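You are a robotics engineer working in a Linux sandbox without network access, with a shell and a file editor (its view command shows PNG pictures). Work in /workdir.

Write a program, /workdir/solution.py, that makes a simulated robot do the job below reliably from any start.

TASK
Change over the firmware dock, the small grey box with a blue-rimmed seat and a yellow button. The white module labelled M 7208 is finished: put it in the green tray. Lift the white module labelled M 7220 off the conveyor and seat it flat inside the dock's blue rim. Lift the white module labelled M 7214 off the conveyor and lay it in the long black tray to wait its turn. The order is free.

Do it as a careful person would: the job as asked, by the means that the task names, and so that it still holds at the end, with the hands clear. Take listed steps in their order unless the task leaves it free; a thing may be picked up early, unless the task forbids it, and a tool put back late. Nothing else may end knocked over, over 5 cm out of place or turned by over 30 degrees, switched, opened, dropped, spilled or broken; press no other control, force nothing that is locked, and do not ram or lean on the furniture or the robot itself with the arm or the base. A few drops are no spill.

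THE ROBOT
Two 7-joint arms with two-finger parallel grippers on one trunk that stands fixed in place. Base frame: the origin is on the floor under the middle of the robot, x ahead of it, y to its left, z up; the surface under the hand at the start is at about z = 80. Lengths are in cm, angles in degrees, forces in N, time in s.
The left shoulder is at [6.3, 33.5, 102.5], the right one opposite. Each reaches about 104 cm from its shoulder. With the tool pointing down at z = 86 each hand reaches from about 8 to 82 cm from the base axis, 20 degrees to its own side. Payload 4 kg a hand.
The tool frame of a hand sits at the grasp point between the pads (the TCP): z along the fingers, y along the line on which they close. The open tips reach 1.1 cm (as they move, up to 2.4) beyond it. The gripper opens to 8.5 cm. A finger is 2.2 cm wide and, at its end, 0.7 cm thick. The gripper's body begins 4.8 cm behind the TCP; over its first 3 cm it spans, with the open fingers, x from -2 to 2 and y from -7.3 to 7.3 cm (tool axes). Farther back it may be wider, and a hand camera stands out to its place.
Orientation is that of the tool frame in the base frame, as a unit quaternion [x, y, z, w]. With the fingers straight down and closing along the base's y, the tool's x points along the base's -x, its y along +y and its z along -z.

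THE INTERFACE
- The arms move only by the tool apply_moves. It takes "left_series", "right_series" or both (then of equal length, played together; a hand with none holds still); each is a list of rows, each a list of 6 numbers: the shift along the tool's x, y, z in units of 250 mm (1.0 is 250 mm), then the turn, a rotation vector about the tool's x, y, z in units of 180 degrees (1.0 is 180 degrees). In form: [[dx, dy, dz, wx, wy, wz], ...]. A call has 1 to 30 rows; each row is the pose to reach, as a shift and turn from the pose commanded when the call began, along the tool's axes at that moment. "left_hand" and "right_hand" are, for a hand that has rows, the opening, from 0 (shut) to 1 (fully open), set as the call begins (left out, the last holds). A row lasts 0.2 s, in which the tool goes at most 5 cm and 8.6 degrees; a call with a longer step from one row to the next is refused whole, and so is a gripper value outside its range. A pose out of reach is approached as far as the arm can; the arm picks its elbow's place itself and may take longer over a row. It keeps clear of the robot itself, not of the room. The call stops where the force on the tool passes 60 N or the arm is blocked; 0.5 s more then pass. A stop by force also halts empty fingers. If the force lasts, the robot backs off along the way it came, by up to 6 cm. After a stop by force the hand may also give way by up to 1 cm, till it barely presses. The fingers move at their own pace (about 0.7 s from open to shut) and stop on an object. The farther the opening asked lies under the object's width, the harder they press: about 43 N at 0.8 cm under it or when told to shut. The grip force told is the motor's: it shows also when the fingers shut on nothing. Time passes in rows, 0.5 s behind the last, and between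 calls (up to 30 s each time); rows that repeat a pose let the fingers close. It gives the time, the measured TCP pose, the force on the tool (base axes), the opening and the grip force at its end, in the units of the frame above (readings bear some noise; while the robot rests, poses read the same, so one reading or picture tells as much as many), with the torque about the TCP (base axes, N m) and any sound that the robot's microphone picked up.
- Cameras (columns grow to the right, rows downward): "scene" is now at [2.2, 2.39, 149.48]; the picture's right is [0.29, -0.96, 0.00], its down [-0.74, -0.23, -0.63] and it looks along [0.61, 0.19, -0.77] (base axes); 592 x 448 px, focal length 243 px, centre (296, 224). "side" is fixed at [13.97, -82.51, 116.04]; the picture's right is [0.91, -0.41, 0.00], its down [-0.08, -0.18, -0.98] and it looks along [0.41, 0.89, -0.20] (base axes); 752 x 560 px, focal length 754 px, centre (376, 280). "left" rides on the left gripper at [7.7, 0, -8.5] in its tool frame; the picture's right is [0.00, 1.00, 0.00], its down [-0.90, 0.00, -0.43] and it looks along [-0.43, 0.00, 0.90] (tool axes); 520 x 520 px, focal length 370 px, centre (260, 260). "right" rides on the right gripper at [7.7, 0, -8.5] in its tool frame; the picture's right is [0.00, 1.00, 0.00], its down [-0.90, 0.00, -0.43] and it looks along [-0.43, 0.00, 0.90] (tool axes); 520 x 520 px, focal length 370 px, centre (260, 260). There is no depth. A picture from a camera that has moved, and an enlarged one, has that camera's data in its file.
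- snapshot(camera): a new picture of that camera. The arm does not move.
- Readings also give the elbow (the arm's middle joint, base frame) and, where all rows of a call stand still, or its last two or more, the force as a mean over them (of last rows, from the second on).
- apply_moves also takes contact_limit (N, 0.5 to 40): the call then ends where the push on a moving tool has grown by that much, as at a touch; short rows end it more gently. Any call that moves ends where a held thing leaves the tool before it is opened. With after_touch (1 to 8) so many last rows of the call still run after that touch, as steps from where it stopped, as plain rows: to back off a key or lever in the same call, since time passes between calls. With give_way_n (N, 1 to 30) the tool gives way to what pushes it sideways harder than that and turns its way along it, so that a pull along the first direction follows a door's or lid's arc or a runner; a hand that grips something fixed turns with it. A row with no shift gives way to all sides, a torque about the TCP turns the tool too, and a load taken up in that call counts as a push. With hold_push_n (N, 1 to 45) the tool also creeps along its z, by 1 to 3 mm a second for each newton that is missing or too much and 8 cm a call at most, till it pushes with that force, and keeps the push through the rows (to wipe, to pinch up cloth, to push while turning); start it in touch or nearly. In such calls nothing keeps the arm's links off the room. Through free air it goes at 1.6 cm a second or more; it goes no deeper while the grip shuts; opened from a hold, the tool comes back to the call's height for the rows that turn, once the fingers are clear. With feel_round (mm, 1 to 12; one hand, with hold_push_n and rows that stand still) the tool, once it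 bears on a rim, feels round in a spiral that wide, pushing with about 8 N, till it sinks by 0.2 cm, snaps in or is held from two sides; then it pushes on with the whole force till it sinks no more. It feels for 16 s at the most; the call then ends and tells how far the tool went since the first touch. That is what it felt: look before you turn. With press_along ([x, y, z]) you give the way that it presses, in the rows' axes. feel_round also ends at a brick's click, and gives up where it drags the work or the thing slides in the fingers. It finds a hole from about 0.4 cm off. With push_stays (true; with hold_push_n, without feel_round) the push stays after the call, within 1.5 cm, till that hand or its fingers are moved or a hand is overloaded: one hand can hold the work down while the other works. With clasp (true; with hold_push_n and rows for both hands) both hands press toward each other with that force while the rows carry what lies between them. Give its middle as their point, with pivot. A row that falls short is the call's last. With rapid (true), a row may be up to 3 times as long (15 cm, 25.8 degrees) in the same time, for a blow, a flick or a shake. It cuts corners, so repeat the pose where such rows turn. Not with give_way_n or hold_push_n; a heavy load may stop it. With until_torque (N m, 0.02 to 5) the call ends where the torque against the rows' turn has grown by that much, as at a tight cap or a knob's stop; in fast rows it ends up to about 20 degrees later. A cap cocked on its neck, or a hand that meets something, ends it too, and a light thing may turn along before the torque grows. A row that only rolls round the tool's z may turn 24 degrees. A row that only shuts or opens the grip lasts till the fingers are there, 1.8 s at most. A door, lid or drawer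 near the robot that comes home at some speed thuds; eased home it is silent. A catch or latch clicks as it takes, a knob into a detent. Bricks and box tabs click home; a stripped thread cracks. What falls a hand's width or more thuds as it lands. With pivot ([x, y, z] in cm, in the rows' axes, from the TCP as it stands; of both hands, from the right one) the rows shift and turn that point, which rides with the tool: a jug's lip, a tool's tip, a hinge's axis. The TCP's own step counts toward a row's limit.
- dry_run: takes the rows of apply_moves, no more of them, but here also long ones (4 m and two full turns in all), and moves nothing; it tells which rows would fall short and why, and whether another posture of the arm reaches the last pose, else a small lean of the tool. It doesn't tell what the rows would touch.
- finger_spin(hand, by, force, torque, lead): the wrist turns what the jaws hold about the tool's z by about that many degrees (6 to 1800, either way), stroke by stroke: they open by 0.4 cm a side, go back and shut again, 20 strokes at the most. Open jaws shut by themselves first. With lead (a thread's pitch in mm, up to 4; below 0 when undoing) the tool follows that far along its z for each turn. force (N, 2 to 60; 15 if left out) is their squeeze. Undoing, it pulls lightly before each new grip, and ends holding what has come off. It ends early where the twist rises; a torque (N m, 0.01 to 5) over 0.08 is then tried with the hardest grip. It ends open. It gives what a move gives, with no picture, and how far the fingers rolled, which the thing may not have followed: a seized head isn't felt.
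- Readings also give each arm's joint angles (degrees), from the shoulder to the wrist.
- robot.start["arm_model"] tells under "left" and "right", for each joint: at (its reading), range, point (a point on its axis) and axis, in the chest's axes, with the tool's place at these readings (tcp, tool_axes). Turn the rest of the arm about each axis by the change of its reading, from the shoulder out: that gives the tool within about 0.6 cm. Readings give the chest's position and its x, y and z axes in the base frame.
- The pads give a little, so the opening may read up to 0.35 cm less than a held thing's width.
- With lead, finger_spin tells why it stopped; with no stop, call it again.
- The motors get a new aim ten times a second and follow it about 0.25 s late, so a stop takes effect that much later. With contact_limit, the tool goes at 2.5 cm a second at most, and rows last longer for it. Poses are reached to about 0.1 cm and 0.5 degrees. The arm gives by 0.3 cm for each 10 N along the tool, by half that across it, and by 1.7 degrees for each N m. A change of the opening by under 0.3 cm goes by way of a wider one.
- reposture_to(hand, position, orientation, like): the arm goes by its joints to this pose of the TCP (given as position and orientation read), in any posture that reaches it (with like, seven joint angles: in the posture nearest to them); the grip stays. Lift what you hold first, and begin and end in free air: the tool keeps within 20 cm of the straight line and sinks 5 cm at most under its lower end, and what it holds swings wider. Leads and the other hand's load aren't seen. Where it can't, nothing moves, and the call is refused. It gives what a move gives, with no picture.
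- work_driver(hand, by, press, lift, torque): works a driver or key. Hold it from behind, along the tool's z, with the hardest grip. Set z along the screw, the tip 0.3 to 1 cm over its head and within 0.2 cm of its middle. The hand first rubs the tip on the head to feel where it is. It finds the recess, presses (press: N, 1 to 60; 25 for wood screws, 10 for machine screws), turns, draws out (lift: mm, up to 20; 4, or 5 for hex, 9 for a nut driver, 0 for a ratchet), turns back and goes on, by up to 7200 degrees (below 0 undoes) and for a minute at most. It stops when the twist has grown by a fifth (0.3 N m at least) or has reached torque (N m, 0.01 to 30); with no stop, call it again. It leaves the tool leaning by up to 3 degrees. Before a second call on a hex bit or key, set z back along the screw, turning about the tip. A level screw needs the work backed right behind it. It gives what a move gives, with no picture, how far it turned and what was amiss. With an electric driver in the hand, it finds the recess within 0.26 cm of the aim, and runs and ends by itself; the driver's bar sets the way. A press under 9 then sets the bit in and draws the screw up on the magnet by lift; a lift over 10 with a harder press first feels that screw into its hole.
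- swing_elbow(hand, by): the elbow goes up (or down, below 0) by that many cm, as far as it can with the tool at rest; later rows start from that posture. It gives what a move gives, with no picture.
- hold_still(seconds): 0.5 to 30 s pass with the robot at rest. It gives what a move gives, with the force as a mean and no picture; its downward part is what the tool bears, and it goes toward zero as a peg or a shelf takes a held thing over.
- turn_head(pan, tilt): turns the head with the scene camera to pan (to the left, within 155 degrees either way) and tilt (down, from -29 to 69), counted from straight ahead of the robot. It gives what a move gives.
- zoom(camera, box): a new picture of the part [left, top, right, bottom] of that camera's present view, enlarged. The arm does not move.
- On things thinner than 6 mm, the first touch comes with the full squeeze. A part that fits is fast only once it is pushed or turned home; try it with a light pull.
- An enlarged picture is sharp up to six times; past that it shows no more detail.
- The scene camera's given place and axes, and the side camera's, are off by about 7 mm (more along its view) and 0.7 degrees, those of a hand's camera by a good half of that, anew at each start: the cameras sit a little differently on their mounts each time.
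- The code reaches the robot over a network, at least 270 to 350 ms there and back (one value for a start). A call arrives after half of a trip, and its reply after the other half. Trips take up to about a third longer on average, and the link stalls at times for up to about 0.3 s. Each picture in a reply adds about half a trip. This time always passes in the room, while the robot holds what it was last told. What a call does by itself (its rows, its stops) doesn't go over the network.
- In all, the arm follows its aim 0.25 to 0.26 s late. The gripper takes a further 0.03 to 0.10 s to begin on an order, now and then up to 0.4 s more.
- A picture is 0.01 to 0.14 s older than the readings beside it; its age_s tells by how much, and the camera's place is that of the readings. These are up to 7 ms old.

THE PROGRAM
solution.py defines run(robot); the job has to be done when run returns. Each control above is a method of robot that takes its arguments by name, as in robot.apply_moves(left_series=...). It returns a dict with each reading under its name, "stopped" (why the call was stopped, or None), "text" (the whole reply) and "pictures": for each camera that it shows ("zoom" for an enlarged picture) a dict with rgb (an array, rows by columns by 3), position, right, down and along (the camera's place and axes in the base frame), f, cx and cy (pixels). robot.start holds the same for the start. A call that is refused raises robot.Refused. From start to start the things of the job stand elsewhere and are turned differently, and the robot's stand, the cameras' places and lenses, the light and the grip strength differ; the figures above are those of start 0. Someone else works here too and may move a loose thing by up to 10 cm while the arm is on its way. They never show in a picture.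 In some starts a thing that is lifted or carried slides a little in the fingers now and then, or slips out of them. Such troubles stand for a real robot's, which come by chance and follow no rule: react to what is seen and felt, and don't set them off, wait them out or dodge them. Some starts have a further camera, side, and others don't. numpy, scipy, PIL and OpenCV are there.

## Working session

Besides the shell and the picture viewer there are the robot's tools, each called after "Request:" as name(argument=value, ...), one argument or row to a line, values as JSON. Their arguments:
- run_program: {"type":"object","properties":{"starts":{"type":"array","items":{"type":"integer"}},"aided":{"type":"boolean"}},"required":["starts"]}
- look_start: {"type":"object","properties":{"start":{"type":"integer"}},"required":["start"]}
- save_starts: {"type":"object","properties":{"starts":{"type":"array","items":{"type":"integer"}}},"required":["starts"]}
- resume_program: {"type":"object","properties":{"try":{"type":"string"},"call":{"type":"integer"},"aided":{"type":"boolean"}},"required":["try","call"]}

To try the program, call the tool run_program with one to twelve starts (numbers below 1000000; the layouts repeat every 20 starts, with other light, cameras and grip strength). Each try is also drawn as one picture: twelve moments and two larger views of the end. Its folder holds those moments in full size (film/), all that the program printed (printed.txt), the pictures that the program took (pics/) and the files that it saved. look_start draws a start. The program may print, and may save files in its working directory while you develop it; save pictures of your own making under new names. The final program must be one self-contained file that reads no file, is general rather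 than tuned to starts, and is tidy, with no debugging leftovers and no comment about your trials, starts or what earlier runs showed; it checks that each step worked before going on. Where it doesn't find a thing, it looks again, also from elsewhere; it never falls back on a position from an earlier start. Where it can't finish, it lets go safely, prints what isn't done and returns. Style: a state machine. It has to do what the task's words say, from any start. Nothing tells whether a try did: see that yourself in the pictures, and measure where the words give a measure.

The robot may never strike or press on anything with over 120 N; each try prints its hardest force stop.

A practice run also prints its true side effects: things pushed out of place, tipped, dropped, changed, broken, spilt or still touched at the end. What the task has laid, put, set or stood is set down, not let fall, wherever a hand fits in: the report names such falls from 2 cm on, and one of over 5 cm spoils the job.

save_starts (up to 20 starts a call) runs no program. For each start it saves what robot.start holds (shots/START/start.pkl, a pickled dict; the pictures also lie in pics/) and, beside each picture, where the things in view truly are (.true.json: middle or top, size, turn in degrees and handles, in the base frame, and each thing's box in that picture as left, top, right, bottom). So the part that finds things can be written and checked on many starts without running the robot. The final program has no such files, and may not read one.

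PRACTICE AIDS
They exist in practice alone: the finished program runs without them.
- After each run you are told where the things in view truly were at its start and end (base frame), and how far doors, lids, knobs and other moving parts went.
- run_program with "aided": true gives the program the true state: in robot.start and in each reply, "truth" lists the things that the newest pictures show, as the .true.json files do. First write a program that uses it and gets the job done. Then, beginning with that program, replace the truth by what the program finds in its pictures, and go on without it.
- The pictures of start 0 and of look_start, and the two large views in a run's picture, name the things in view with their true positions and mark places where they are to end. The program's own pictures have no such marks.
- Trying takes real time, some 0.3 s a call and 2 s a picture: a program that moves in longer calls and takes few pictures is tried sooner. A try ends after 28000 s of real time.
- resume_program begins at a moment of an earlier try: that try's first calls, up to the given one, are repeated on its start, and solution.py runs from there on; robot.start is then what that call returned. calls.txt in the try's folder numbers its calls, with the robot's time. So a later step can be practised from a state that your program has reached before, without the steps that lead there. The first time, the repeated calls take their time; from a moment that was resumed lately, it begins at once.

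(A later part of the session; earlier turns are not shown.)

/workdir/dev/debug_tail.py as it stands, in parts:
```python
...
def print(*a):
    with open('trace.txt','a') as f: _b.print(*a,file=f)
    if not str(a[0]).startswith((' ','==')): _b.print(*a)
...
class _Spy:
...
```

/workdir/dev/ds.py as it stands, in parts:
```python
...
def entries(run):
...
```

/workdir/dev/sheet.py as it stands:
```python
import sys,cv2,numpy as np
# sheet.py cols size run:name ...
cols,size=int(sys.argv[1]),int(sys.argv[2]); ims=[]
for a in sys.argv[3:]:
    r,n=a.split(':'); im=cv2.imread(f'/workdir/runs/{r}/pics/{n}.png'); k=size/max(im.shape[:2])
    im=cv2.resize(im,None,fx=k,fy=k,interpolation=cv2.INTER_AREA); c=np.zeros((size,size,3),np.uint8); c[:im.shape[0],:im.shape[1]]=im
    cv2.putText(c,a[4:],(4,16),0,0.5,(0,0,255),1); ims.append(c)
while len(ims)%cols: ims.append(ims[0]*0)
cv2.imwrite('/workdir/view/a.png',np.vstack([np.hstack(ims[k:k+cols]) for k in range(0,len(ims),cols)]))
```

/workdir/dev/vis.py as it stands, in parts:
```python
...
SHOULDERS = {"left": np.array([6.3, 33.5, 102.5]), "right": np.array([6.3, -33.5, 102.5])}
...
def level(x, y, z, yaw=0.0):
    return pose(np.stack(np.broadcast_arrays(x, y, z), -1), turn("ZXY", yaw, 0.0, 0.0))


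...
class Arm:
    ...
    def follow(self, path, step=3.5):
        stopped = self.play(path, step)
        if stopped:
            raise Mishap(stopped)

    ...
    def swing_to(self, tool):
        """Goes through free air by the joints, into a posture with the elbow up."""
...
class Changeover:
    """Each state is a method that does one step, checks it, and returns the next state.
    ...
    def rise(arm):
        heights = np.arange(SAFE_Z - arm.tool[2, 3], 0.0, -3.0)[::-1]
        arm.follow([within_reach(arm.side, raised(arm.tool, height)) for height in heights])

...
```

```bash
cd /workdir; n=$(grep -n "Setback" runs/008_start89/trace.txt | head -1 | cut -d: -f1); sed -n "$((n-14)),$((n+50))p" runs/008_start89/trace.txt | cut -c1-260 | grep -v "face fit\|hold_still\|== recover"
```

```text
== verify 7220 dock
   [79] snapshot t=182.3 right 
   sight_modules {'7220': '(55.15 -25.51 84.00 yaw -90.1 tilt 0.0)'} 2.1s
M 7220 lies in the dock.
== choose 7220 dock
   make_plan 7214->black tray right cost 4.2 at [80.02 15.66 92.91] [55.  0. 52.] w 7.7 skew 0 0.8s
== approach 7214 dock
   [80] dry_run t=182.3 every row is in reach
   [81] apply_moves t=189.6 right n=13 [66.38 -3.83 98.11] [-14.1   0.1  43.9] w=7.73 F=[-0.5, 0.5, 0.1] j=[  24   41  -30   82 -108  -59   82] e=134 
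   [82] apply_moves t=196.2 right n=12 [ 77.53  11.23 100.67] [54.1 -0.3 52.2] w=7.73 F=[0.3, -1.2, 0.4] j=[   1   82 -108   57  -82  -57  175] e=109 
   [83] swing_elbow t=197.6 right n=0 [ 77.52  11.22 100.66] [54.1 -0.3 52.2] w=7.73 F=[0.0, -0.4, 0.2] j=[   1   82 -108   57  -82  -57  175] e=109 right hand out of reach, approached as far as the arm can: row 1
   [84] apply_moves t=198.6 right n=13 [ 77.52  11.22 100.66] [54.1 -0.3 52.2] w=7.73 F=[0.5, 0.2, -0.2] j=[   1   82 -108   57  -82  -57  175] e=109 right hand out of reach, approached as far as the arm can: row 1 (row 1: joint 7 at its end (1 is at the shoul
Setback: the right hand fell short of its way
   [86] apply_moves t=201.1 right n=3 [ 77.47  11.25 102.27] [54.1 -0.3 52.2] w=7.73 F=[0.7, 0.2, 0.8] j=[   1   79 -104   56  -88  -56  176] e=111 right hand out of reach, approached as far as the arm can: row 2 (row 2: joint 7 at its end (1 is at the shoulde
Setback: the right hand fell short of its way
   [88] apply_moves t=203.4 right n=2 [ 77.46  11.24 103.04] [53.4 -0.  52.6] w=7.73 F=[0.6, 0.1, 0.7] j=[   1   78 -104   55  -88  -56  175] e=112 right hand out of reach, approached as far as the arm can: row 1 (row 1: joint 7 at its end (1 is at the shoulde
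Setback: the right hand fell short of its way
   [90] apply_moves t=205.8 right n=2 [ 77.52  11.14 103.62] [53.6  0.  52.6] w=7.73 F=[0.0, 0.1, 0.4] j=[   1   77 -102   55  -90  -55  175] e=112 right hand out of reach, approached as far as the arm can: row 1 (row 1: joint 7 at its end (1 is at the shoulde
Setback: the right hand fell short of its way
   [92] apply_moves t=208.1 right n=2 [ 77.62  11.   104.28] [53.  -0.  52.7] w=7.73 F=[0.9, 0.4, -0.3] j=[   1   77 -102   54  -90  -55  175] e=113 right hand out of reach, approached as far as the arm can: row 1 (row 1: joint 7 at its end (1 is at the should
Setback: the right hand fell short of its way
   [94] apply_moves t=210.4 right n=2 [ 77.62  10.99 104.74] [53.   0.1 52.4] w=7.73 F=[-0.3, 0.3, -1.2] j=[   1   77 -104   54  -89  -56  175] e=113 right hand out of reach, approached as far as the arm can: row 1 (row 1: joint 7 at its end (1 is at the shoul
Setback: the right hand fell short of its way
   [96] apply_moves t=212.9 right n=2 [ 77.62  10.9  105.59] [52.6  0.1 52.6] w=7.73 F=[0.2, 0.7, -0.8] j=[   1   76 -104   53  -89  -57  175] e=114 right hand out of reach, approached as far as the arm can: row 2 (row 2: joint 7 at its end (1 is at the should
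Setback: the right hand fell short of its way
   [98] apply_moves t=215.2 right n=1 [ 77.58  10.75 106.56] [52.6  0.  52.5] w=7.73 F=[-0.5, -0.3, -0.4] j=[   2   75 -104   52  -90  -58  176] e=114 right hand out of reach, approached as far as the arm can: row 1 (row 1: joint 7 at its end (1 is at the shou
Setback: the right hand fell short of its way
   [100] apply_moves t=217.6 right n=1 [ 77.67  10.52 107.2 ] [52.   0.1 52.6] w=7.73 F=[0.5, 0.7, -0.9] j=[   2   74 -104   52  -90  -58  175] e=114 right hand out of reach, approached as far as the arm can: row 1 (row 1: joint 7 at its end (1 is at the shoul
   [101] reposture_to t=228.9 right n=0 [ 22.   -61.97 111.98] [-60.9   0.3  -0. ] w=7.73 F=[-1.3, 0.3, -0.2] j=[-58   2   4  91   0  87   1] e=145 
== choose 7214 dock
   make_plan 7214->black tray left cost 6.9 at [79.59 15.75 92.81] [55.  0. 58.] w 7.7 skew 0 0.6s
== approach 7214 dock
   [102] dry_run t=228.9 every row is in reach
   [103] apply_moves t=234.3 left n=13 [ 49.27  36.85 106.01] [58.   0.2 28.8] w=8.52 F=[0.2, 0.6, 0.1] j=[-11  12 -30 100  37  67 -90] e=144 
   [104] apply_moves t=238.5 left n=13 [ 76.68  11.51 100.27] [55.4 -0.3 57.8] w=8.52 F=[-1.1, -0.8, 0.0] j=[ 35  69 -16  24  72  94 -96] e=118 
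   [105] snapshot t=238.5 left 
   sight_modules {'7214': '(80.87 16.19 91.50 yaw -124.2 tilt 0.0)'} 2.3s
   make_plan 7214->aside left cost 5.2 at [80.04 14.96 92.91] [49.  0. 52.] w 8.5 skew -7 10.8s
== grasp 7214 dock
   [106] apply_moves t=254.2 left n=2 [ 76.92  11.36 100.23] [49.3  0.3 52.5] w=8.52 F=[0.1, -0.8, 0.1] j=[ 31  62 -19  35  69  88 -95] e=122 
   [107] apply_moves t=255.9 left n=4 [80.19 14.93 96.33] [48.3 -0.3 51.9] w=8.52 F=[-0.5, -0.8, 0.0] j=[ 26  64 -21  38  72  82 -97] e=121 
   [108] apply_moves t=258.9 left n=7 [80.05 15.06 93.1 ] [48.9  0.3 52. ] w=8.52 F=[0.1, -0.4, -0.5] j=[ 26  66 -20  39  72  80 -99] e=119 
   [109] snapshot t=258.9 left 
   find_again (80.90 16.16 91.45 yaw -124.1 tilt 0.7) expected (80.87 16.19 91.50 yaw -124.2 tilt 0.0) 0.4s
```

```bash
cd /workdir; n=$(grep -n "== approach 7220" runs/008_start89/trace.txt | head -1 | cut -d: -f1); sed -n "$((n-3)),$((n+30))p" runs/008_start89/trace.txt | cut -c1-200 | grep -v "face fit\|hold_still\|== recover"; echo; n=$(grep -n "Setback" runs/008_start85/trace.txt | head -1 | cut -d: -f1); sed -n "$((n-10)),$((n+90))p" runs/008_start85/trace.txt | cut -c1-170 | grep -v "hold_still\|== recover"
```

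```text
M 7208 lies in the green tray.
== choose 7208 green tray
   make_plan 7220->aside right cost 8.5 at [87.12 -3.8  93.36] [60.  0. 58.] w 8.5 skew -20 5.4s
== approach 7220 green tray
   [37] dry_run t=91.8 every row is in reach
   [38] apply_moves t=104.0 right n=9 [62.81  5.52 97.36] [84.6  0.1 35.9] w=7.72 F=[0.5, -0.3, -0.5] j=[ -1  53 -51  64  11  54  52] e=128 
   [39] apply_moves t=106.6 right n=9 [ 84.02  -7.97 100.57] [60.   0.1 58. ] w=7.72 F=[-0.2, 0.1, -0.9] j=[-16  66 -57  50   3  42  60] e=120 
   [40] swing_elbow t=109.3 right n=0 [ 83.98  -7.95 100.65] [59.7 -0.2 58.3] w=7.72 F=[0.1, 0.2, 0.1] j=[ -7  58 -24  51 -39  46  81] e=125 
   [41] snapshot t=109.3 right 
   sight_modules {'7220': '(87.34 -2.86 91.50 yaw 79.4 tilt 0.0)'} 1.2s
   make_plan 7220->aside right cost 7.8 at [87.03 -4.49 93.36] [59.  0. 58.] w 8.5 skew -20 5.4s
== grasp 7220 green tray
   [42] apply_moves t=117.7 right n=1 [ 84.61  -8.87 100.46] [59.2  0.1 58.2] w=7.72 F=[-0.1, 0.4, 0.0] j=[ -7  59 -24  49 -39  47  80] e=125 
   [43] apply_moves t=119.0 right n=1 [ 84.61  -8.86 100.41] [59.2  0.1 58.2] w=8.49 F=[1.0, -1.2, 0.6] j=[ -7  59 -24  49 -39  47  80] e=125 
   [44] apply_moves t=120.7 right n=4 [87.28 -4.7  96.82] [59.8 -0.1 57.7] w=8.49 F=[-0.4, 0.6, 0.0] j=[ -1  66 -22  39 -37  48  77] e=120 
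   [45] apply_moves t=123.0 right n=7 [86.95 -4.47 93.18] [59.3  0.1 58.1] w=8.49 F=[-0.2, -0.5, -0.3] j=[ -2  67 -24  44 -39  43  82] e=119 
   [46] snapshot t=123.0 right 
   find_again (87.34 -2.85 91.46 yaw 79.4 tilt 0.3) expected (87.34 -2.86 91.50 yaw 79.4 tilt 0.0) 0.2s
   [47] apply_moves t=125.0 right n=1 [87.03 -4.48 93.68] [59.3 -0.3 58.2] w=6.73 F=[0.4, -0.2, 3.6] j=[ -2  67 -24  44 -39  43  82] e=119 
== slide 7220 aside
   [48] apply_moves t=128.0 right n=10 [85.92 -3.44 93.72] [-0.5 -0.2 58. ] w=6.61 F=[2.3, -1.3, 5.7] j=[ 27  55  -4  66 -97 -27  83] e=126 
   [49] apply_moves t=129.7 right n=1 [85.89 -3.42 93.7 ] [-0.3 -0.3 57.9] w=8.48 F=[-0.4, 0.1, -0.4] j=[ 27  55  -4  66 -96 -27  83] e=126 
   [50] apply_moves t=132.0 right n=8 [ 80.65  -3.4  100.26] [-0.4  0.1 57.9] w=8.48 F=[0.4, 0.9, 0.3] j=[ 28  45  -6  75 -98 -30  84] e=132 
   [51] snapshot t=132.0 right 
   sight_modules {'7220': '(87.85 -3.15 91.50 yaw 8.5 tilt 0.0)'} 2.7s
== choose 7220 aside
   make_plan 7220->dock right cost 4.4 at [86.57 -3.34 93.54] [ 9.  0. 45.] w 7.7 skew 0 0.8s

   find_again (81.26 3.10 91.52 yaw -143.1 tilt 0.5) expected (81.29 3.08 91.50 yaw -143.2 tilt 0.0) 0.2s
   [73] apply_moves t=188.5 right n=1 [80.66  2.39 93.21] [37.1  0.1 35.2] w=6.22 F=[-0.8, -0.4, 2.5] j=[ 10  60 -35  47  29  44   2] e=124 
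   [74] apply_moves t=191.8 right n=8 [ 77.89   0.49 101.9 ] [37.1  0.2 34.9] w=6.22 F=[-0.4, 0.4, -0.5] j=[  9  52 -36  49  26  52   2] e=129 
== carry 7214 black tray
   [75] snapshot t=191.8 right 
      face fit (78.75 1.05 101.31 yaw -143.0 tilt 1.2) match 0.95 
   find_again (78.71 1.05 99.76 yaw -143.0 tilt 1.2) expected (78.68 1.10 100.35 yaw -142.9 tilt 0.2) 0.3s
   plan_placement black tray module (43.35 -9.51 81.90 yaw -91.9 tilt 0.0) tool [88.  0. 36.] 0.0s
   [76] dry_run t=191.8 every row is in reach
   [77] apply_moves t=196.2 right n=8 [57.44 -9.27 99.99] [66.3 -0.3 35.6] w=5.0 F=[1.3, -0.3, -0.4] j=[-29  40 -65  94  18  39  35] e=135 stopped in row 8 (right hand): 
Setback: the module has slipped out of the fingers
   [79] apply_moves t=199.1 right n=1 [57.46 -9.28 99.99] [66.3 -0.3 35.6] w=8.52 F=[-0.1, 0.0, 0.7] j=[-29  40 -65  94  18  39  35] e=135 
== search 7214 black tray
   [80] dry_run t=199.1 every row is in reach
   [81] apply_moves t=201.5 right n=5 [ 52.4  -20.71 104.24] [66.2 -0.5 35.7] w=8.52 F=[-0.7, 0.8, 0.4] j=[-55  37 -80  99  12  48  46] e=137 
   [82] snapshot t=201.5 right 
      face fit (55.06 -25.47 85.76 yaw -89.8 tilt 2.3) match 0.97 
      face fit (55.06 -25.51 85.55 yaw -89.9 tilt 0.0) match 0.97 flat
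   sight_modules {} 5.0s
   [83] apply_moves t=208.4 right n=2 [ 52.39 -20.69 107.99] [66.2 -0.4 35.6] w=8.52 F=[0.4, 0.5, -0.1] j=[-56  35 -82  95  10  54  46] e=137 
   [84] reposture_to t=213.2 right n=0 [ 21.99 -62.01 112.  ] [-61.1   0.    0.3] w=8.52 F=[-0.3, 0.6, -0.4] j=[-65   2  -4  91   0  87   0] e=145 
   [85] turn_head t=214.7 
   [86] snapshot t=214.7 scene 
   [87] zoom t=214.7 scene 
      face fit (54.86 -25.67 86.11 yaw -89.5 tilt 2.0) match 0.95 
      face fit (55.32 -25.88 85.55 yaw -89.4 tilt 0.0) match 0.97 flat
      face fit (53.60 -25.07 87.65 yaw -88.8 tilt 3.4) match 0.97 
      face fit (55.31 -25.88 85.55 yaw -89.6 tilt 0.1) match 0.97 flat
   sight_modules {} 5.5s
   [88] zoom t=214.7 scene 
      face fit (55.20 -25.84 85.70 yaw -90.0 tilt 1.9) match 0.97 
      face fit (55.29 -25.91 85.55 yaw -90.1 tilt 0.1) match 0.96 flat
      face fit (54.75 -25.62 86.24 yaw -89.6 tilt 2.1) match 0.97 
      face fit (55.29 -25.91 85.55 yaw -90.1 tilt 0.1) match 0.96 flat
   sight_modules {} 5.5s
   [89] zoom t=214.7 scene 
      face fit (69.47 -7.02 93.75 yaw -159.7 tilt 19.3) match 0.90 
   [90] zoom t=214.7 scene 
   sight_modules {} 8.2s
   [91] zoom t=214.7 scene 
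      face fit (65.83 29.90 86.53 yaw 13.7 tilt 24.9) match 0.58 
   sight_modules {} 6.4s
   [92] zoom t=214.7 scene 
   sight_modules {} 7.8s
   [93] zoom t=214.7 scene 
      face fit (55.22 -25.85 85.66 yaw -90.1 tilt 1.7) match 0.97 
      face fit (55.29 -25.92 85.55 yaw -90.0 tilt 0.1) match 0.96 flat
      face fit (54.96 -25.73 85.98 yaw -89.9 tilt 1.7) match 0.97 
      face fit (55.29 -25.92 85.55 yaw -90.0 tilt 0.1) match 0.96 flat
   sight_modules {} 7.2s
   [94] zoom t=214.7 scene 
   sight_modules {} 5.2s
   [95] zoom t=214.7 scene 
      face fit (55.24 -25.86 85.64 yaw -90.1 tilt 1.8) match 0.97 
      face fit (55.28 -25.92 85.55 yaw -90.0 tilt 0.1) match 0.97 flat
      face fit (55.01 -25.75 85.92 yaw -89.9 tilt 1.7) match 0.97 
      face fit (55.28 -25.92 85.55 yaw -90.0 tilt 0.1) match 0.97 flat
   sight_modules {} 6.4s
   [96] zoom t=214.7 scene 
      face fit (38.69 26.70 92.79 yaw 153.4 tilt 1.8) match 0.58 
   sight_modules {} 7.1s
   [97] zoom t=214.7 scene 
   sight_modules {} 8.3s
   [98] zoom t=214.7 scene 
      face fit (69.61 -7.05 93.62 yaw -159.6 tilt 19.1) match 0.93 
   [99] zoom t=214.7 scene 
      face fit (68.75 -6.96 94.34 yaw -160.0 tilt 19.5) match 0.93 
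   [100] zoom t=214.7 scene 
   sight_modules {} 9.9s
   [101] zoom t=214.7 scene 
   sight_modules {} 5.8s
   [102] zoom t=214.7 scene 
   sight_modules {} 5.9s
   [103] zoom t=214.7 scene 
      face fit (53.04 23.65 99.84 yaw -6.4 tilt 29.8) match 0.56 
   sight_modules {} 7.0s
   [104] zoom t=214.7 scene 
   sight_modules {} 4.6s
   [105] zoom t=214.7 scene 
   sight_modules {} 8.3s
   [106] zoom t=214.7 scene 
   sight_modules {} 5.1s
   [107] zoom t=214.7 scene 
      face fit (27.18 36.58 83.32 yaw -41.4 tilt 2.3) match 0.95 
      face fit (27.12 36.48 83.45 yaw -42.1 tilt 0.1) match 0.95 flat
      face fit (27.16 36.54 83.39 yaw -41.4 tilt 2.3) match 0.95 
      face fit (27.12 36.48 83.45 yaw -42.1 tilt 0.1) match 0.95 flat
   sight_modules {} 6.2s
   [108] zoom t=214.7 scene 
   sight_modules {} 7.1s
   [109] zoom t=214.7 scene 
   sight_modules {} 3.8s
   [110] zoom t=214.7 scene 
   sight_modules {} 4.5s
   [111] zoom t=214.7 scene 
   sight_modules {} 6.2s
   [112] zoom t=214.7 scene 
   sight_modules {} 8.2s
   [113] zoom t=214.7 scene 
```

View /workdir/runs/008_start85/film.png

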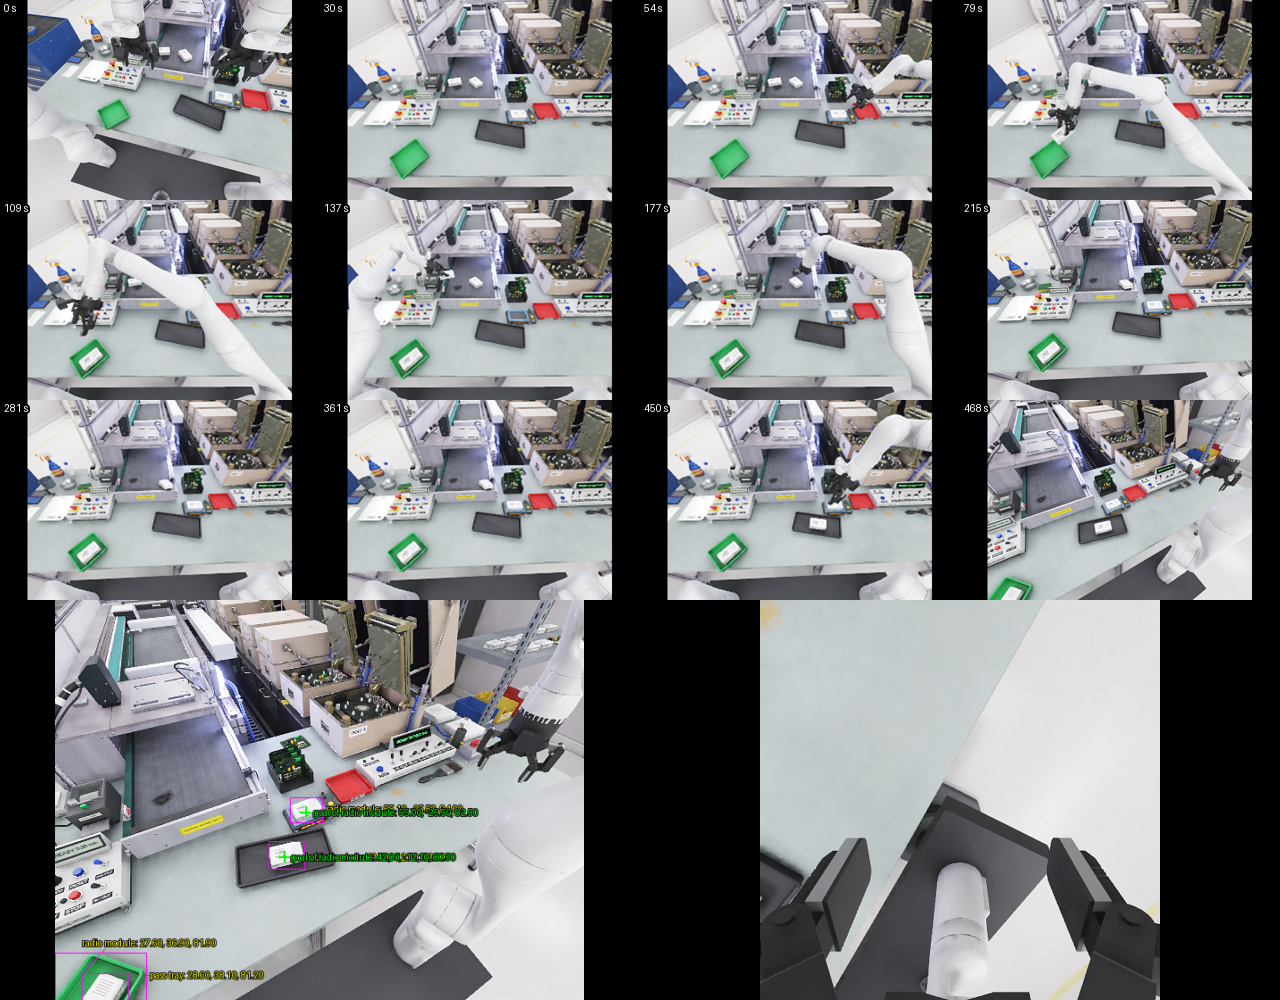

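```bash
cd /workdir; n=$(grep -n "\[113\] zoom" runs/008_start85/trace.txt | head -1 | cut -d: -f1); sed -n "$((n)),$((n+60))p" runs/008_start85/trace.txt | cut -c1-200 | grep -v "hold_still\|== recover"; python - <<'E'
import sys; sys.path.insert(0,'/workdir/dev')
from ds import *
print([(e['name'],e['call']) for e in entries('runs/008_start85') if 82<=e['call']<=135])
E
```

```text
   [113] zoom t=214.7 scene 
      face fit (27.19 36.59 83.31 yaw -41.4 tilt 2.3) match 0.95 
      face fit (27.12 36.48 83.45 yaw -42.1 tilt 0.1) match 0.95 flat
      face fit (27.16 36.54 83.39 yaw -41.5 tilt 2.3) match 0.95 
      face fit (27.12 36.48 83.45 yaw -42.1 tilt 0.1) match 0.95 flat
   sight_modules {} 5.7s
   [114] zoom t=214.7 scene 
   sight_modules {} 5.9s
   [115] dry_run t=214.7 every row is in reach
   [116] apply_moves t=397.9 right n=12 [ 41.96 -33.5  110.81] [-15.6   0.    1.2] w=8.52 F=[-0.3, 0.2, 0.4] j=[-29   7 -33  88   4  84 -19] e=144 
   [117] apply_moves t=402.0 right n=11 [ 60.03  -7.26 109.77] [26.1  0.1  2.5] w=8.52 F=[0.0, -0.3, 0.2] j=[ 15  45 -36  36  26 102 -10] e=133 
   [118] snapshot t=402.0 right 
      face fit (54.94 -25.92 85.02 yaw -89.5 tilt 1.7) match 0.96 
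      face fit (54.12 -23.78 82.10 yaw 95.9 tilt 27.5) match 0.62 
      face fit (55.12 -25.59 85.55 yaw -89.9 tilt 0.0) match 0.96 flat
      face fit (68.10 -6.82 94.80 yaw -160.2 tilt 20.1) match 0.96 
   sight_modules {'7214': '(67.57 -6.80 93.34 yaw -160.2 tilt 20.1)'} 5.6s
== choose 7214 black tray
   make_plan 7214->black tray right cost 2.5 at [67.46 -7.05 95.02] [17.  7.  6.] w 7.7 skew -2 0.7s
== approach 7214 black tray
   [119] dry_run t=402.0 every row is in reach
   [120] apply_moves t=411.2 right n=3 [ 67.03  -7.87 104.92] [17.3  6.9  6. ] w=8.52 F=[-0.4, -0.6, 0.2] j=[ 11  52 -36  31  22  94 -12] e=129 
   [121] snapshot t=411.2 right 
      face fit (68.10 -6.83 94.87 yaw -160.1 tilt 20.6) match 0.96 
   sight_modules {'7214': '(67.56 -6.80 93.42 yaw -160.1 tilt 20.6)'} 1.3s
   make_plan 7214->black tray right cost 2.1 at [67.46 -7.06 95.1 ] [17.  7.  6.] w 7.7 skew -3 0.8s
== grasp 7214 black tray
   [122] apply_moves t=415.1 right n=1 [ 67.    -7.83 104.94] [17.3  6.8  6.2] w=7.72 F=[-0.7, 0.7, -0.5] j=[ 11  52 -36  31  22  94 -12] e=129 
   [123] apply_moves t=416.8 right n=4 [67.42 -7.09 98.48] [17.2  7.5  5.8] w=7.72 F=[0.2, -0.2, 0.1] j=[  9  53 -35  42  22  84 -14] e=128 
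   [124] apply_moves t=419.1 right n=7 [67.62 -7.1  95.15] [17.2  7.5  5.8] w=7.72 F=[0.6, 0.6, 0.0] j=[  7  54 -37  46  23  79 -15] e=127 
   [125] snapshot t=419.1 right 
      face fit (68.04 -6.82 94.83 yaw -160.1 tilt 20.0) match 0.93 
   find_again (67.51 -6.81 93.37 yaw -160.1 tilt 20.0) expected (67.56 -6.80 93.42 yaw -160.1 tilt 20.6) 0.3s
   [126] apply_moves t=421.5 right n=1 [67.62 -7.05 95.23] [17.2  7.5  5.9] w=6.19 F=[0.0, 0.2, 0.2] j=[  7  54 -37  46  23  79 -15] e=127 
   [127] apply_moves t=424.0 right n=8 [ 67.23  -7.92 105.11] [17.2  7.5  5.9] w=6.19 F=[0.1, 0.3, -1.8] j=[ 11  52 -36  29  22  95 -12] e=128 
== carry 7214 black tray
   [128] snapshot t=424.0 right 
      face fit (67.69 -7.79 104.27 yaw -160.3 tilt 19.6) match 0.94 
   find_again (67.17 -7.74 102.81 yaw -160.3 tilt 19.6) expected (67.33 -7.66 103.43 yaw -160.2 tilt 20.5) 0.4s
   plan_placement black tray module (42.70 -12.61 81.90 yaw -101.9 tilt 0.0) tool [78.  0. 24.] 0.0s
   [129] dry_run t=424.0 every row is in reach
   [130] apply_moves t=428.8 right n=11 [ 42.12 -14.75  98.11] [78.5 -0.1 23.8] w=6.19 F=[-0.6, 0.2, -1.9] j=[-44  29 -76 111  14  46  44] e=140 
   [131] snapshot t=428.8 right 
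      face fit (42.32 -14.05 97.52 yaw -101.5 tilt 0.2) match 0.96 
   find_again (42.31 -14.05 95.97 yaw -101.5 tilt 0.2) expected (42.26 -14.06 95.91 yaw -101.5 tilt 0.1) 0.3s
   sight_holder black tray (np.float64(11.5), np.float64(13.0), np.float64(0.0)) (42.89 -12.11 0.00 yaw 78.2 tilt 0.0) 1.4s
   plan_placement black tray module (42.89 -12.11 81.90 yaw -101.8 tilt 0.0) tool [78. -0. 24.] 0.0s
== set_down 7214 black tray
   [132] apply_moves t=432.9 right n=2 [ 42.25 -15.12  93.53] [78.  -0.1 23.7] w=6.19 F=[-0.2, 0.6, -1.2] j=[-39  32 -70 116  18  38  42] e=138 
   [133] snapshot t=432.9 right 
      face fit (42.40 -14.45 92.92 yaw -102.0 tilt 0.3) match 0.95 
   find_again (42.39 -14.45 91.37 yaw -102.0 tilt 0.3) expected (42.40 -14.41 91.39 yaw -102.0 tilt 0.1) 0.5s
   sight_holder black tray (np.float64(11.5), np.float64(29.0), np.float64(0.0)) (42.65 -12.77 0.00 yaw 77.9 tilt 0.0) 1.4s
   plan_placement black tray module (42.65 -12.77 81.90 yaw -102.1 tilt 0.0) tool [78.  0. 24.] 0.0s
   [134] apply_moves t=437.4 right n=5 [ 42.58 -13.47  87.58] [78.1  0.1 23.7] w=6.19 F=[0.4, -0.1, -0.6] j=[-29  36 -58 120  24  27  38] e=137 
   [135] apply_moves t=439.7 right n=6 [ 42.5  -13.47  85.03] [78.   0.  23.8] w=6.19 F=[0.5, 0.5, -0.2] j=[-25  38 -54 122  26  22  37] e=136 stopped in row 6 (right hand): the force on the tool chan
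   [136] snapshot t=439.7 right 
      face fit (42.67 -12.76 83.76 yaw -101.9 tilt 1.3) match 0.96 
   find_again (42.65 -12.79 82.21 yaw -101.9 tilt 1.3) expected (42.64 -12.80 82.87 yaw -102.0 tilt 0.1) 0.4s
== release 7214 black tray
   [137] apply_moves t=442.1 right n=1 [ 42.52 -13.47  85.03] [78.   0.  23.8] w=7.72 F=[0.0, 0.1, -0.4] j=[-25  38 -54 122  26  22  37] e=136 
[('107_right', 82), ('112_scene', 86), ('113_zoom', 87), ('114_zoom', 88), ('115_zoom', 89), ('117_zoom', 90), ('118_zoom', 91), ('119_zoom', 92), ('121_zoom', 93), ('122_zoom', 94), ('124_zoom', 95), ('125_zoom', 96), ('126_zoom', 97), ('128_zoom', 98), ('129_zoom', 99), ('130_zoom', 100), ('132_zoom', 101), ('133_zoom', 102), ('134_zoom', 103), ('135_zoom', 104), ('137_zoom', 105), ('138_zoom', 106), ('139_zoom', 107), ('141_zoom', 108), ('142_zoom', 109), ('143_zoom', 110), ('145_zoom', 111), ('146_zoom', 112), ('147_zoom', 113), ('149_zoom', 114), ('154_right', 118), ('157_right', 121), ('161_right', 125), ('165_right', 128), ('168_right', 131), ('170_right', 133)]
```

```bash
cd /workdir; python dev/sheet.py 3 480 008_start85:107_right 008_start85:115_zoom 008_start85:117_zoom 008_start85:128_zoom 008_start85:129_zoom 008_start85:154_right; sed -n "/\[89\] zoom/,/\[91\] zoom/p;/\[98\] zoom/,/\[101\] zoom/p" runs/008_start85/trace.txt
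```

```text
   [89] zoom t=214.7 scene 
      face fit (69.47 -7.02 93.75 yaw -159.7 tilt 19.3) match 0.90 
   [90] zoom t=214.7 scene 
   sight_modules {} 8.2s
   [91] zoom t=214.7 scene 
   [98] zoom t=214.7 scene 
      face fit (69.61 -7.05 93.62 yaw -159.6 tilt 19.1) match 0.93 
   [99] zoom t=214.7 scene 
      face fit (68.75 -6.96 94.34 yaw -160.0 tilt 19.5) match 0.93 
   [100] zoom t=214.7 scene 
   sight_modules {} 9.9s
   [101] zoom t=214.7 scene 
```

View /workdir/view/a.png

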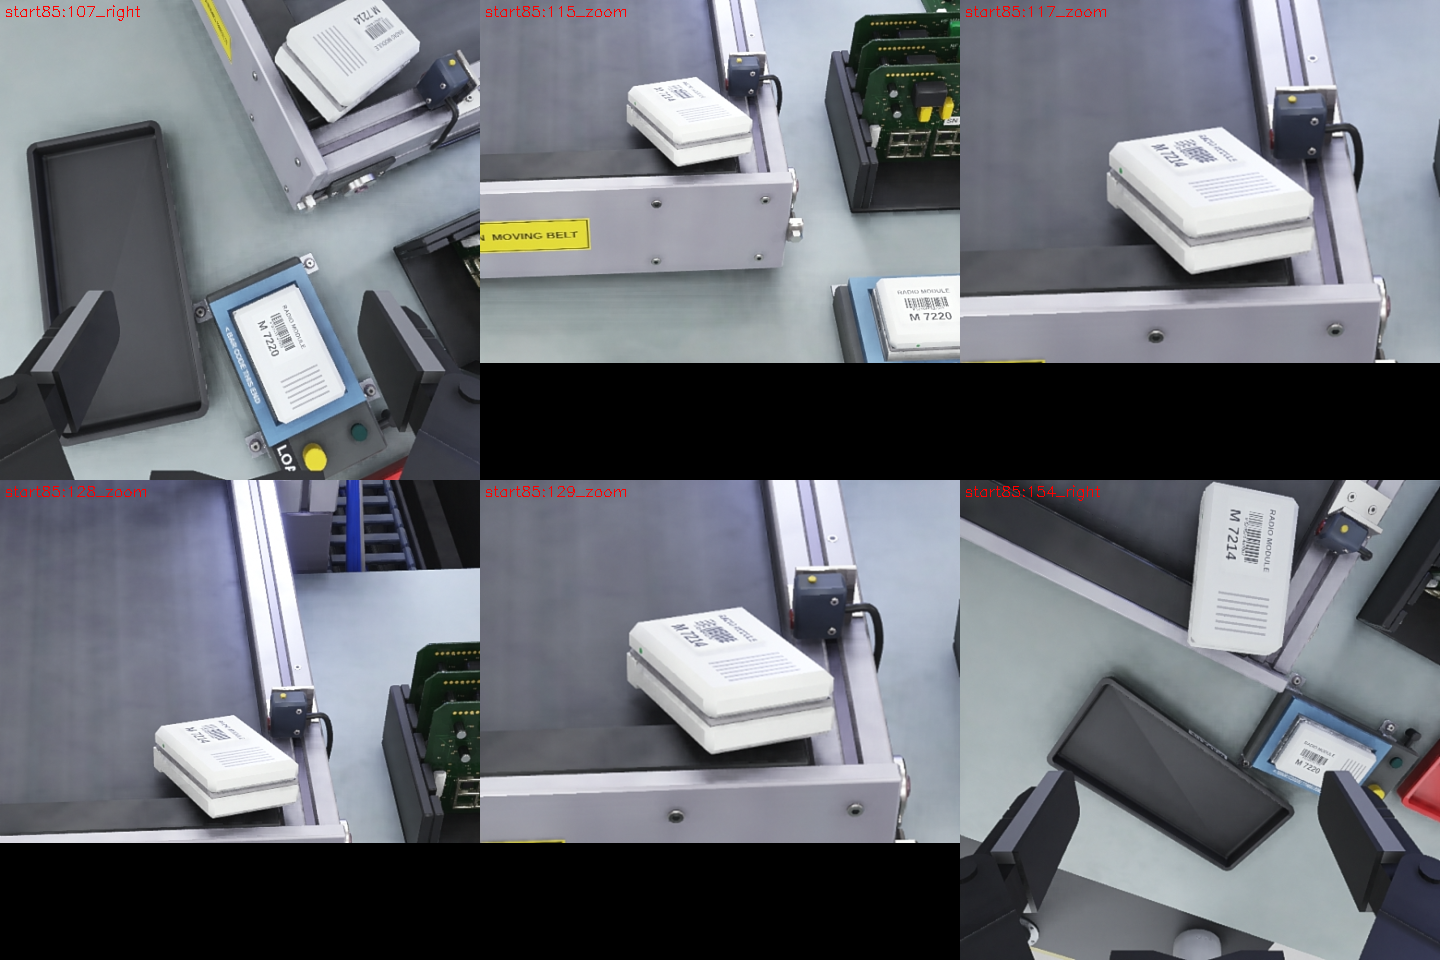

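```bash
cd /workdir; cp solution.py /tmp/sol_008.py; cat dev/vis.py dev/debug_tail.py > solution.py; cat >> solution.py <<'E'
def run(robot):
    np.set_printoptions(precision=2,suppress=True,linewidth=200)
    c=Changeover(_Spy(robot)); a=c.arm
    print('start',a.joints,a.tool[:3,3])
    if abs(a.joints[6])>170:
        a.follow([a.tool@level(0,0,0,-30*np.sign(a.joints[6])*np.sign(SHOULDERS[a.side][1]))])
        print('rolled',a.joints)
    c.rise(a); print('risen',a.joints,a.tool[:3,3])
    try:
        a.swing_to(a.ready); print('ready',a.joints)
    except Exception as e: print('refused',e)
E
grep -n "" runs/008_start89/calls.txt | sed -n 76,88p | cut -c1-150
```

```text
76:76 178.3 s snapshot
77:77 179.8 s apply_moves
78:78 182.3 s apply_moves
79:79 182.6 s snapshot
80:80 186.0 s dry_run
81:81 189.6 s apply_moves
82:82 196.2 s apply_moves
83:83 197.6 s swing_elbow
84:84 198.6 s apply_moves
85:85 199.9 s hold_still
86:86 201.1 s apply_moves
87:87 202.4 s hold_still
88:88 203.4 s apply_moves
```

Request:
resume_program(
  try="runs/008_start89",
  call=79,
)

```text
start 89: the program ran to its end; ended at 193 s after 2 calls; force stops 0; side effects: none; picture: runs/009_start89/film.png
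truly, at the start (base frame, cm): radio module middle [55.0, -25.5, 84.0], turned -90.0 degrees; green pass tray top [40.2, 21.4, 80.4], turned 109.0 degrees; radio module middle [87.3, -2.9, 91.5], turned 79.0 degrees; firmware dock seat top [55.0, -25.5, 82.5], turned -90.0 degrees; radio module middle [80.9, 16.1, 91.5], turned -124.0 degrees; black parts tray top [35.1, -12.4, 80.4], turned 122.0 degrees; belt direction switch middle [52.8, 35.0, 88.6], turned to -25.0 degrees (shut -25.0, open 25.0); pass tray middle [40.2, 21.4, 81.2], turned 109.0 degrees; shuttle switch middle [60.3, 35.0, 88.6], turned to -25.0 degrees (shut -25.0, open 25.0); belt stop button middle [54.0, 41.0, 86.8], slid to -0.0 (shut 0.0, open 0.4); parts tray middle [35.1, -12.4, 81.1], turned 122.0 degrees; reset button middle [61.2, 41.0, 86.8], slid to -0.0 (shut 0.0, open 0.4); belt start button middle [54.0, 46.5, 86.8], slid to -0.0 (shut 0.0, open 0.4); belt speed dial middle [61.2, 46.5, 87.2], turned to 90.0 degrees (shut 0.0, open 180.0); main switch middle [54.5, 53.5, 87.4], turned to 90.0 degrees (shut 0.0, open 90.0); firmware button middle [53.5, -34.5, 83.3], slid to -0.0 (shut 0.0, open 0.4)
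truly, at the end (base frame, cm): radio module middle [40.4, 21.4, 81.9], turned -71.0 degrees; green pass tray top [40.2, 21.4, 80.4], turned 109.0 degrees; radio module middle [55.1, -25.5, 84.0], turned -90.0 degrees; firmware dock seat top [55.0, -25.5, 82.5], turned -90.0 degrees; radio module middle [80.9, 16.1, 91.5], turned -124.0 degrees; black parts tray top [35.1, -12.4, 80.4], turned 122.0 degrees; firmware button middle [53.5, -34.5, 83.3], slid to -0.0 (shut 0.0, open 0.4); parts tray middle [35.1, -12.4, 81.1], turned 122.0 degrees; reject tray middle [65.6, -46.5, 81.2], turned -90.0 degrees; circuit board middle [80.1, -28.5, 86.1], turned -90.0 degrees; test button middle [59.0, -60.0, 85.8], slid to -0.0 (shut 0.0, open 0.4); main switch middle [54.5, 53.5, 87.4], turned to 90.0 degrees (shut 0.0, open 90.0); circuit board middle [83.6, -28.5, 86.1], turned -90.0 degrees; board rack middle [82.6, -28.5, 83.0], turned -90.0 degrees; belt start button middle [54.0, 46.5, 86.8], slid to -0.0 (shut 0.0, open 0.4)
truly, parts that move: belt direction switch turns from -25 (shut) to 25 (open) degrees: -25 at the start, -25 to -25 on the way, -25 at the end; shuttle switch turns from -25 (shut) to 25 (open) degrees: -25 at the start, -25 to -25 on the way, -25 at the end; belt stop button slides from 0 (shut) to 4 (open) mm: -0 at the start, -0 to -0 on the way, -0 at the end; reset button slides from 0 (shut) to 4 (open) mm: -0 at the start, -0 to -0 on the way, -0 at the end; belt start button slides from 0 (shut) to 4 (open) mm: -0 at the start, -0 to -0 on the way, -0 at the end; belt speed dial turns from 0 (shut) to 180 (open) degrees: 90 at the start, 90 to 90 on the way, 90 at the end; main switch turns from 0 (shut) to 90 (open) degrees: 90 at the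 start, 90 to 90 on the way, 90 at the end; firmware button slides from 0 (shut) to 4 (open) mm: -0 at the start, -0 to -0 on the way, -0 at the end
start [20.0, 44.7, -21.6, 70.6, -138.7, -92.2, 43.3] [ 55.15 -21.2   95.34]
risen [21.2, 40.3, -22.3, 54.7, -138.1, -108.6, 54.6] [ 55.39 -20.96 107.93]
ready [6.5, 15.3, -0.2, 82.3, 0.2, 82.3, -6.6]
```

Request:
resume_program(
  try="runs/008_start89",
  call=83,
)

```text
start 89: the program ran to its end; ended at 201 s after 3 calls; force stops 0; side effects: none; picture: runs/010_start89/film.png
truly, at the start (base frame, cm): radio module middle [55.0, -25.5, 84.0], turned -90.0 degrees; green pass tray top [40.2, 21.4, 80.4], turned 109.0 degrees; radio module middle [87.3, -2.9, 91.5], turned 79.0 degrees; firmware dock seat top [55.0, -25.5, 82.5], turned -90.0 degrees; radio module middle [80.9, 16.1, 91.5], turned -124.0 degrees; black parts tray top [35.1, -12.4, 80.4], turned 122.0 degrees; belt direction switch middle [52.8, 35.0, 88.6], turned to -25.0 degrees (shut -25.0, open 25.0); pass tray middle [40.2, 21.4, 81.2], turned 109.0 degrees; shuttle switch middle [60.3, 35.0, 88.6], turned to -25.0 degrees (shut -25.0, open 25.0); belt stop button middle [54.0, 41.0, 86.8], slid to -0.0 (shut 0.0, open 0.4); parts tray middle [35.1, -12.4, 81.1], turned 122.0 degrees; reset button middle [61.2, 41.0, 86.8], slid to -0.0 (shut 0.0, open 0.4); belt start button middle [54.0, 46.5, 86.8], slid to -0.0 (shut 0.0, open 0.4); belt speed dial middle [61.2, 46.5, 87.2], turned to 90.0 degrees (shut 0.0, open 180.0); main switch middle [54.5, 53.5, 87.4], turned to 90.0 degrees (shut 0.0, open 90.0); firmware button middle [53.5, -34.5, 83.3], slid to -0.0 (shut 0.0, open 0.4)
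truly, at the end (base frame, cm): radio module middle [40.4, 21.4, 81.9], turned -71.0 degrees; green pass tray top [40.2, 21.4, 80.4], turned 109.0 degrees; radio module middle [55.1, -25.5, 84.0], turned -90.0 degrees; firmware dock seat top [55.0, -25.5, 82.5], turned -90.0 degrees; radio module middle [80.9, 16.1, 91.5], turned -124.0 degrees; black parts tray top [35.1, -12.4, 80.4], turned 122.0 degrees; firmware button middle [53.5, -34.5, 83.3], slid to -0.0 (shut 0.0, open 0.4); parts tray middle [35.1, -12.4, 81.1], turned 122.0 degrees; reject tray middle [65.6, -46.5, 81.2], turned -90.0 degrees; circuit board middle [80.1, -28.5, 86.1], turned -90.0 degrees; test button middle [59.0, -60.0, 85.8], slid to -0.0 (shut 0.0, open 0.4); main switch middle [54.5, 53.5, 87.4], turned to 90.0 degrees (shut 0.0, open 90.0); circuit board middle [83.6, -28.5, 86.1], turned -90.0 degrees; board rack middle [82.6, -28.5, 83.0], turned -90.0 degrees; belt start button middle [54.0, 46.5, 86.8], slid to -0.0 (shut 0.0, open 0.4)
truly, parts that move: belt direction switch turns from -25 (shut) to 25 (open) degrees: -25 at the start, -25 to -25 on the way, -25 at the end; shuttle switch turns from -25 (shut) to 25 (open) degrees: -25 at the start, -25 to -25 on the way, -25 at the end; belt stop button slides from 0 (shut) to 4 (open) mm: -0 at the start, -0 to -0 on the way, -0 at the end; reset button slides from 0 (shut) to 4 (open) mm: -0 at the start, -0 to -0 on the way, -0 at the end; belt start button slides from 0 (shut) to 4 (open) mm: -0 at the start, -0 to -0 on the way, -0 at the end; belt speed dial turns from 0 (shut) to 180 (open) degrees: 90 at the start, 90 to 90 on the way, 90 at the end; main switch turns from 0 (shut) to 90 (open) degrees: 90 at the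 start, 90 to 90 on the way, 90 at the end; firmware button slides from 0 (shut) to 4 (open) mm: -0 at the start, -0 to -0 on the way, -0 at the end
start [-0.5, 75.6, -92.8, 56.5, -97.3, -48.5, 175.5] [ 77.45  11.09 100.56]
rolled [-0.3, 74.6, -90.4, 56.6, -98.9, -47.2, 145.1]
risen [2.5, 69.6, -93.6, 48.2, -103.7, -54.5, 150.7] [ 77.49  11.17 107.78]
ready [6.7, 15.2, 0.4, 82.4, -0.4, 82.2, -6.2]
```

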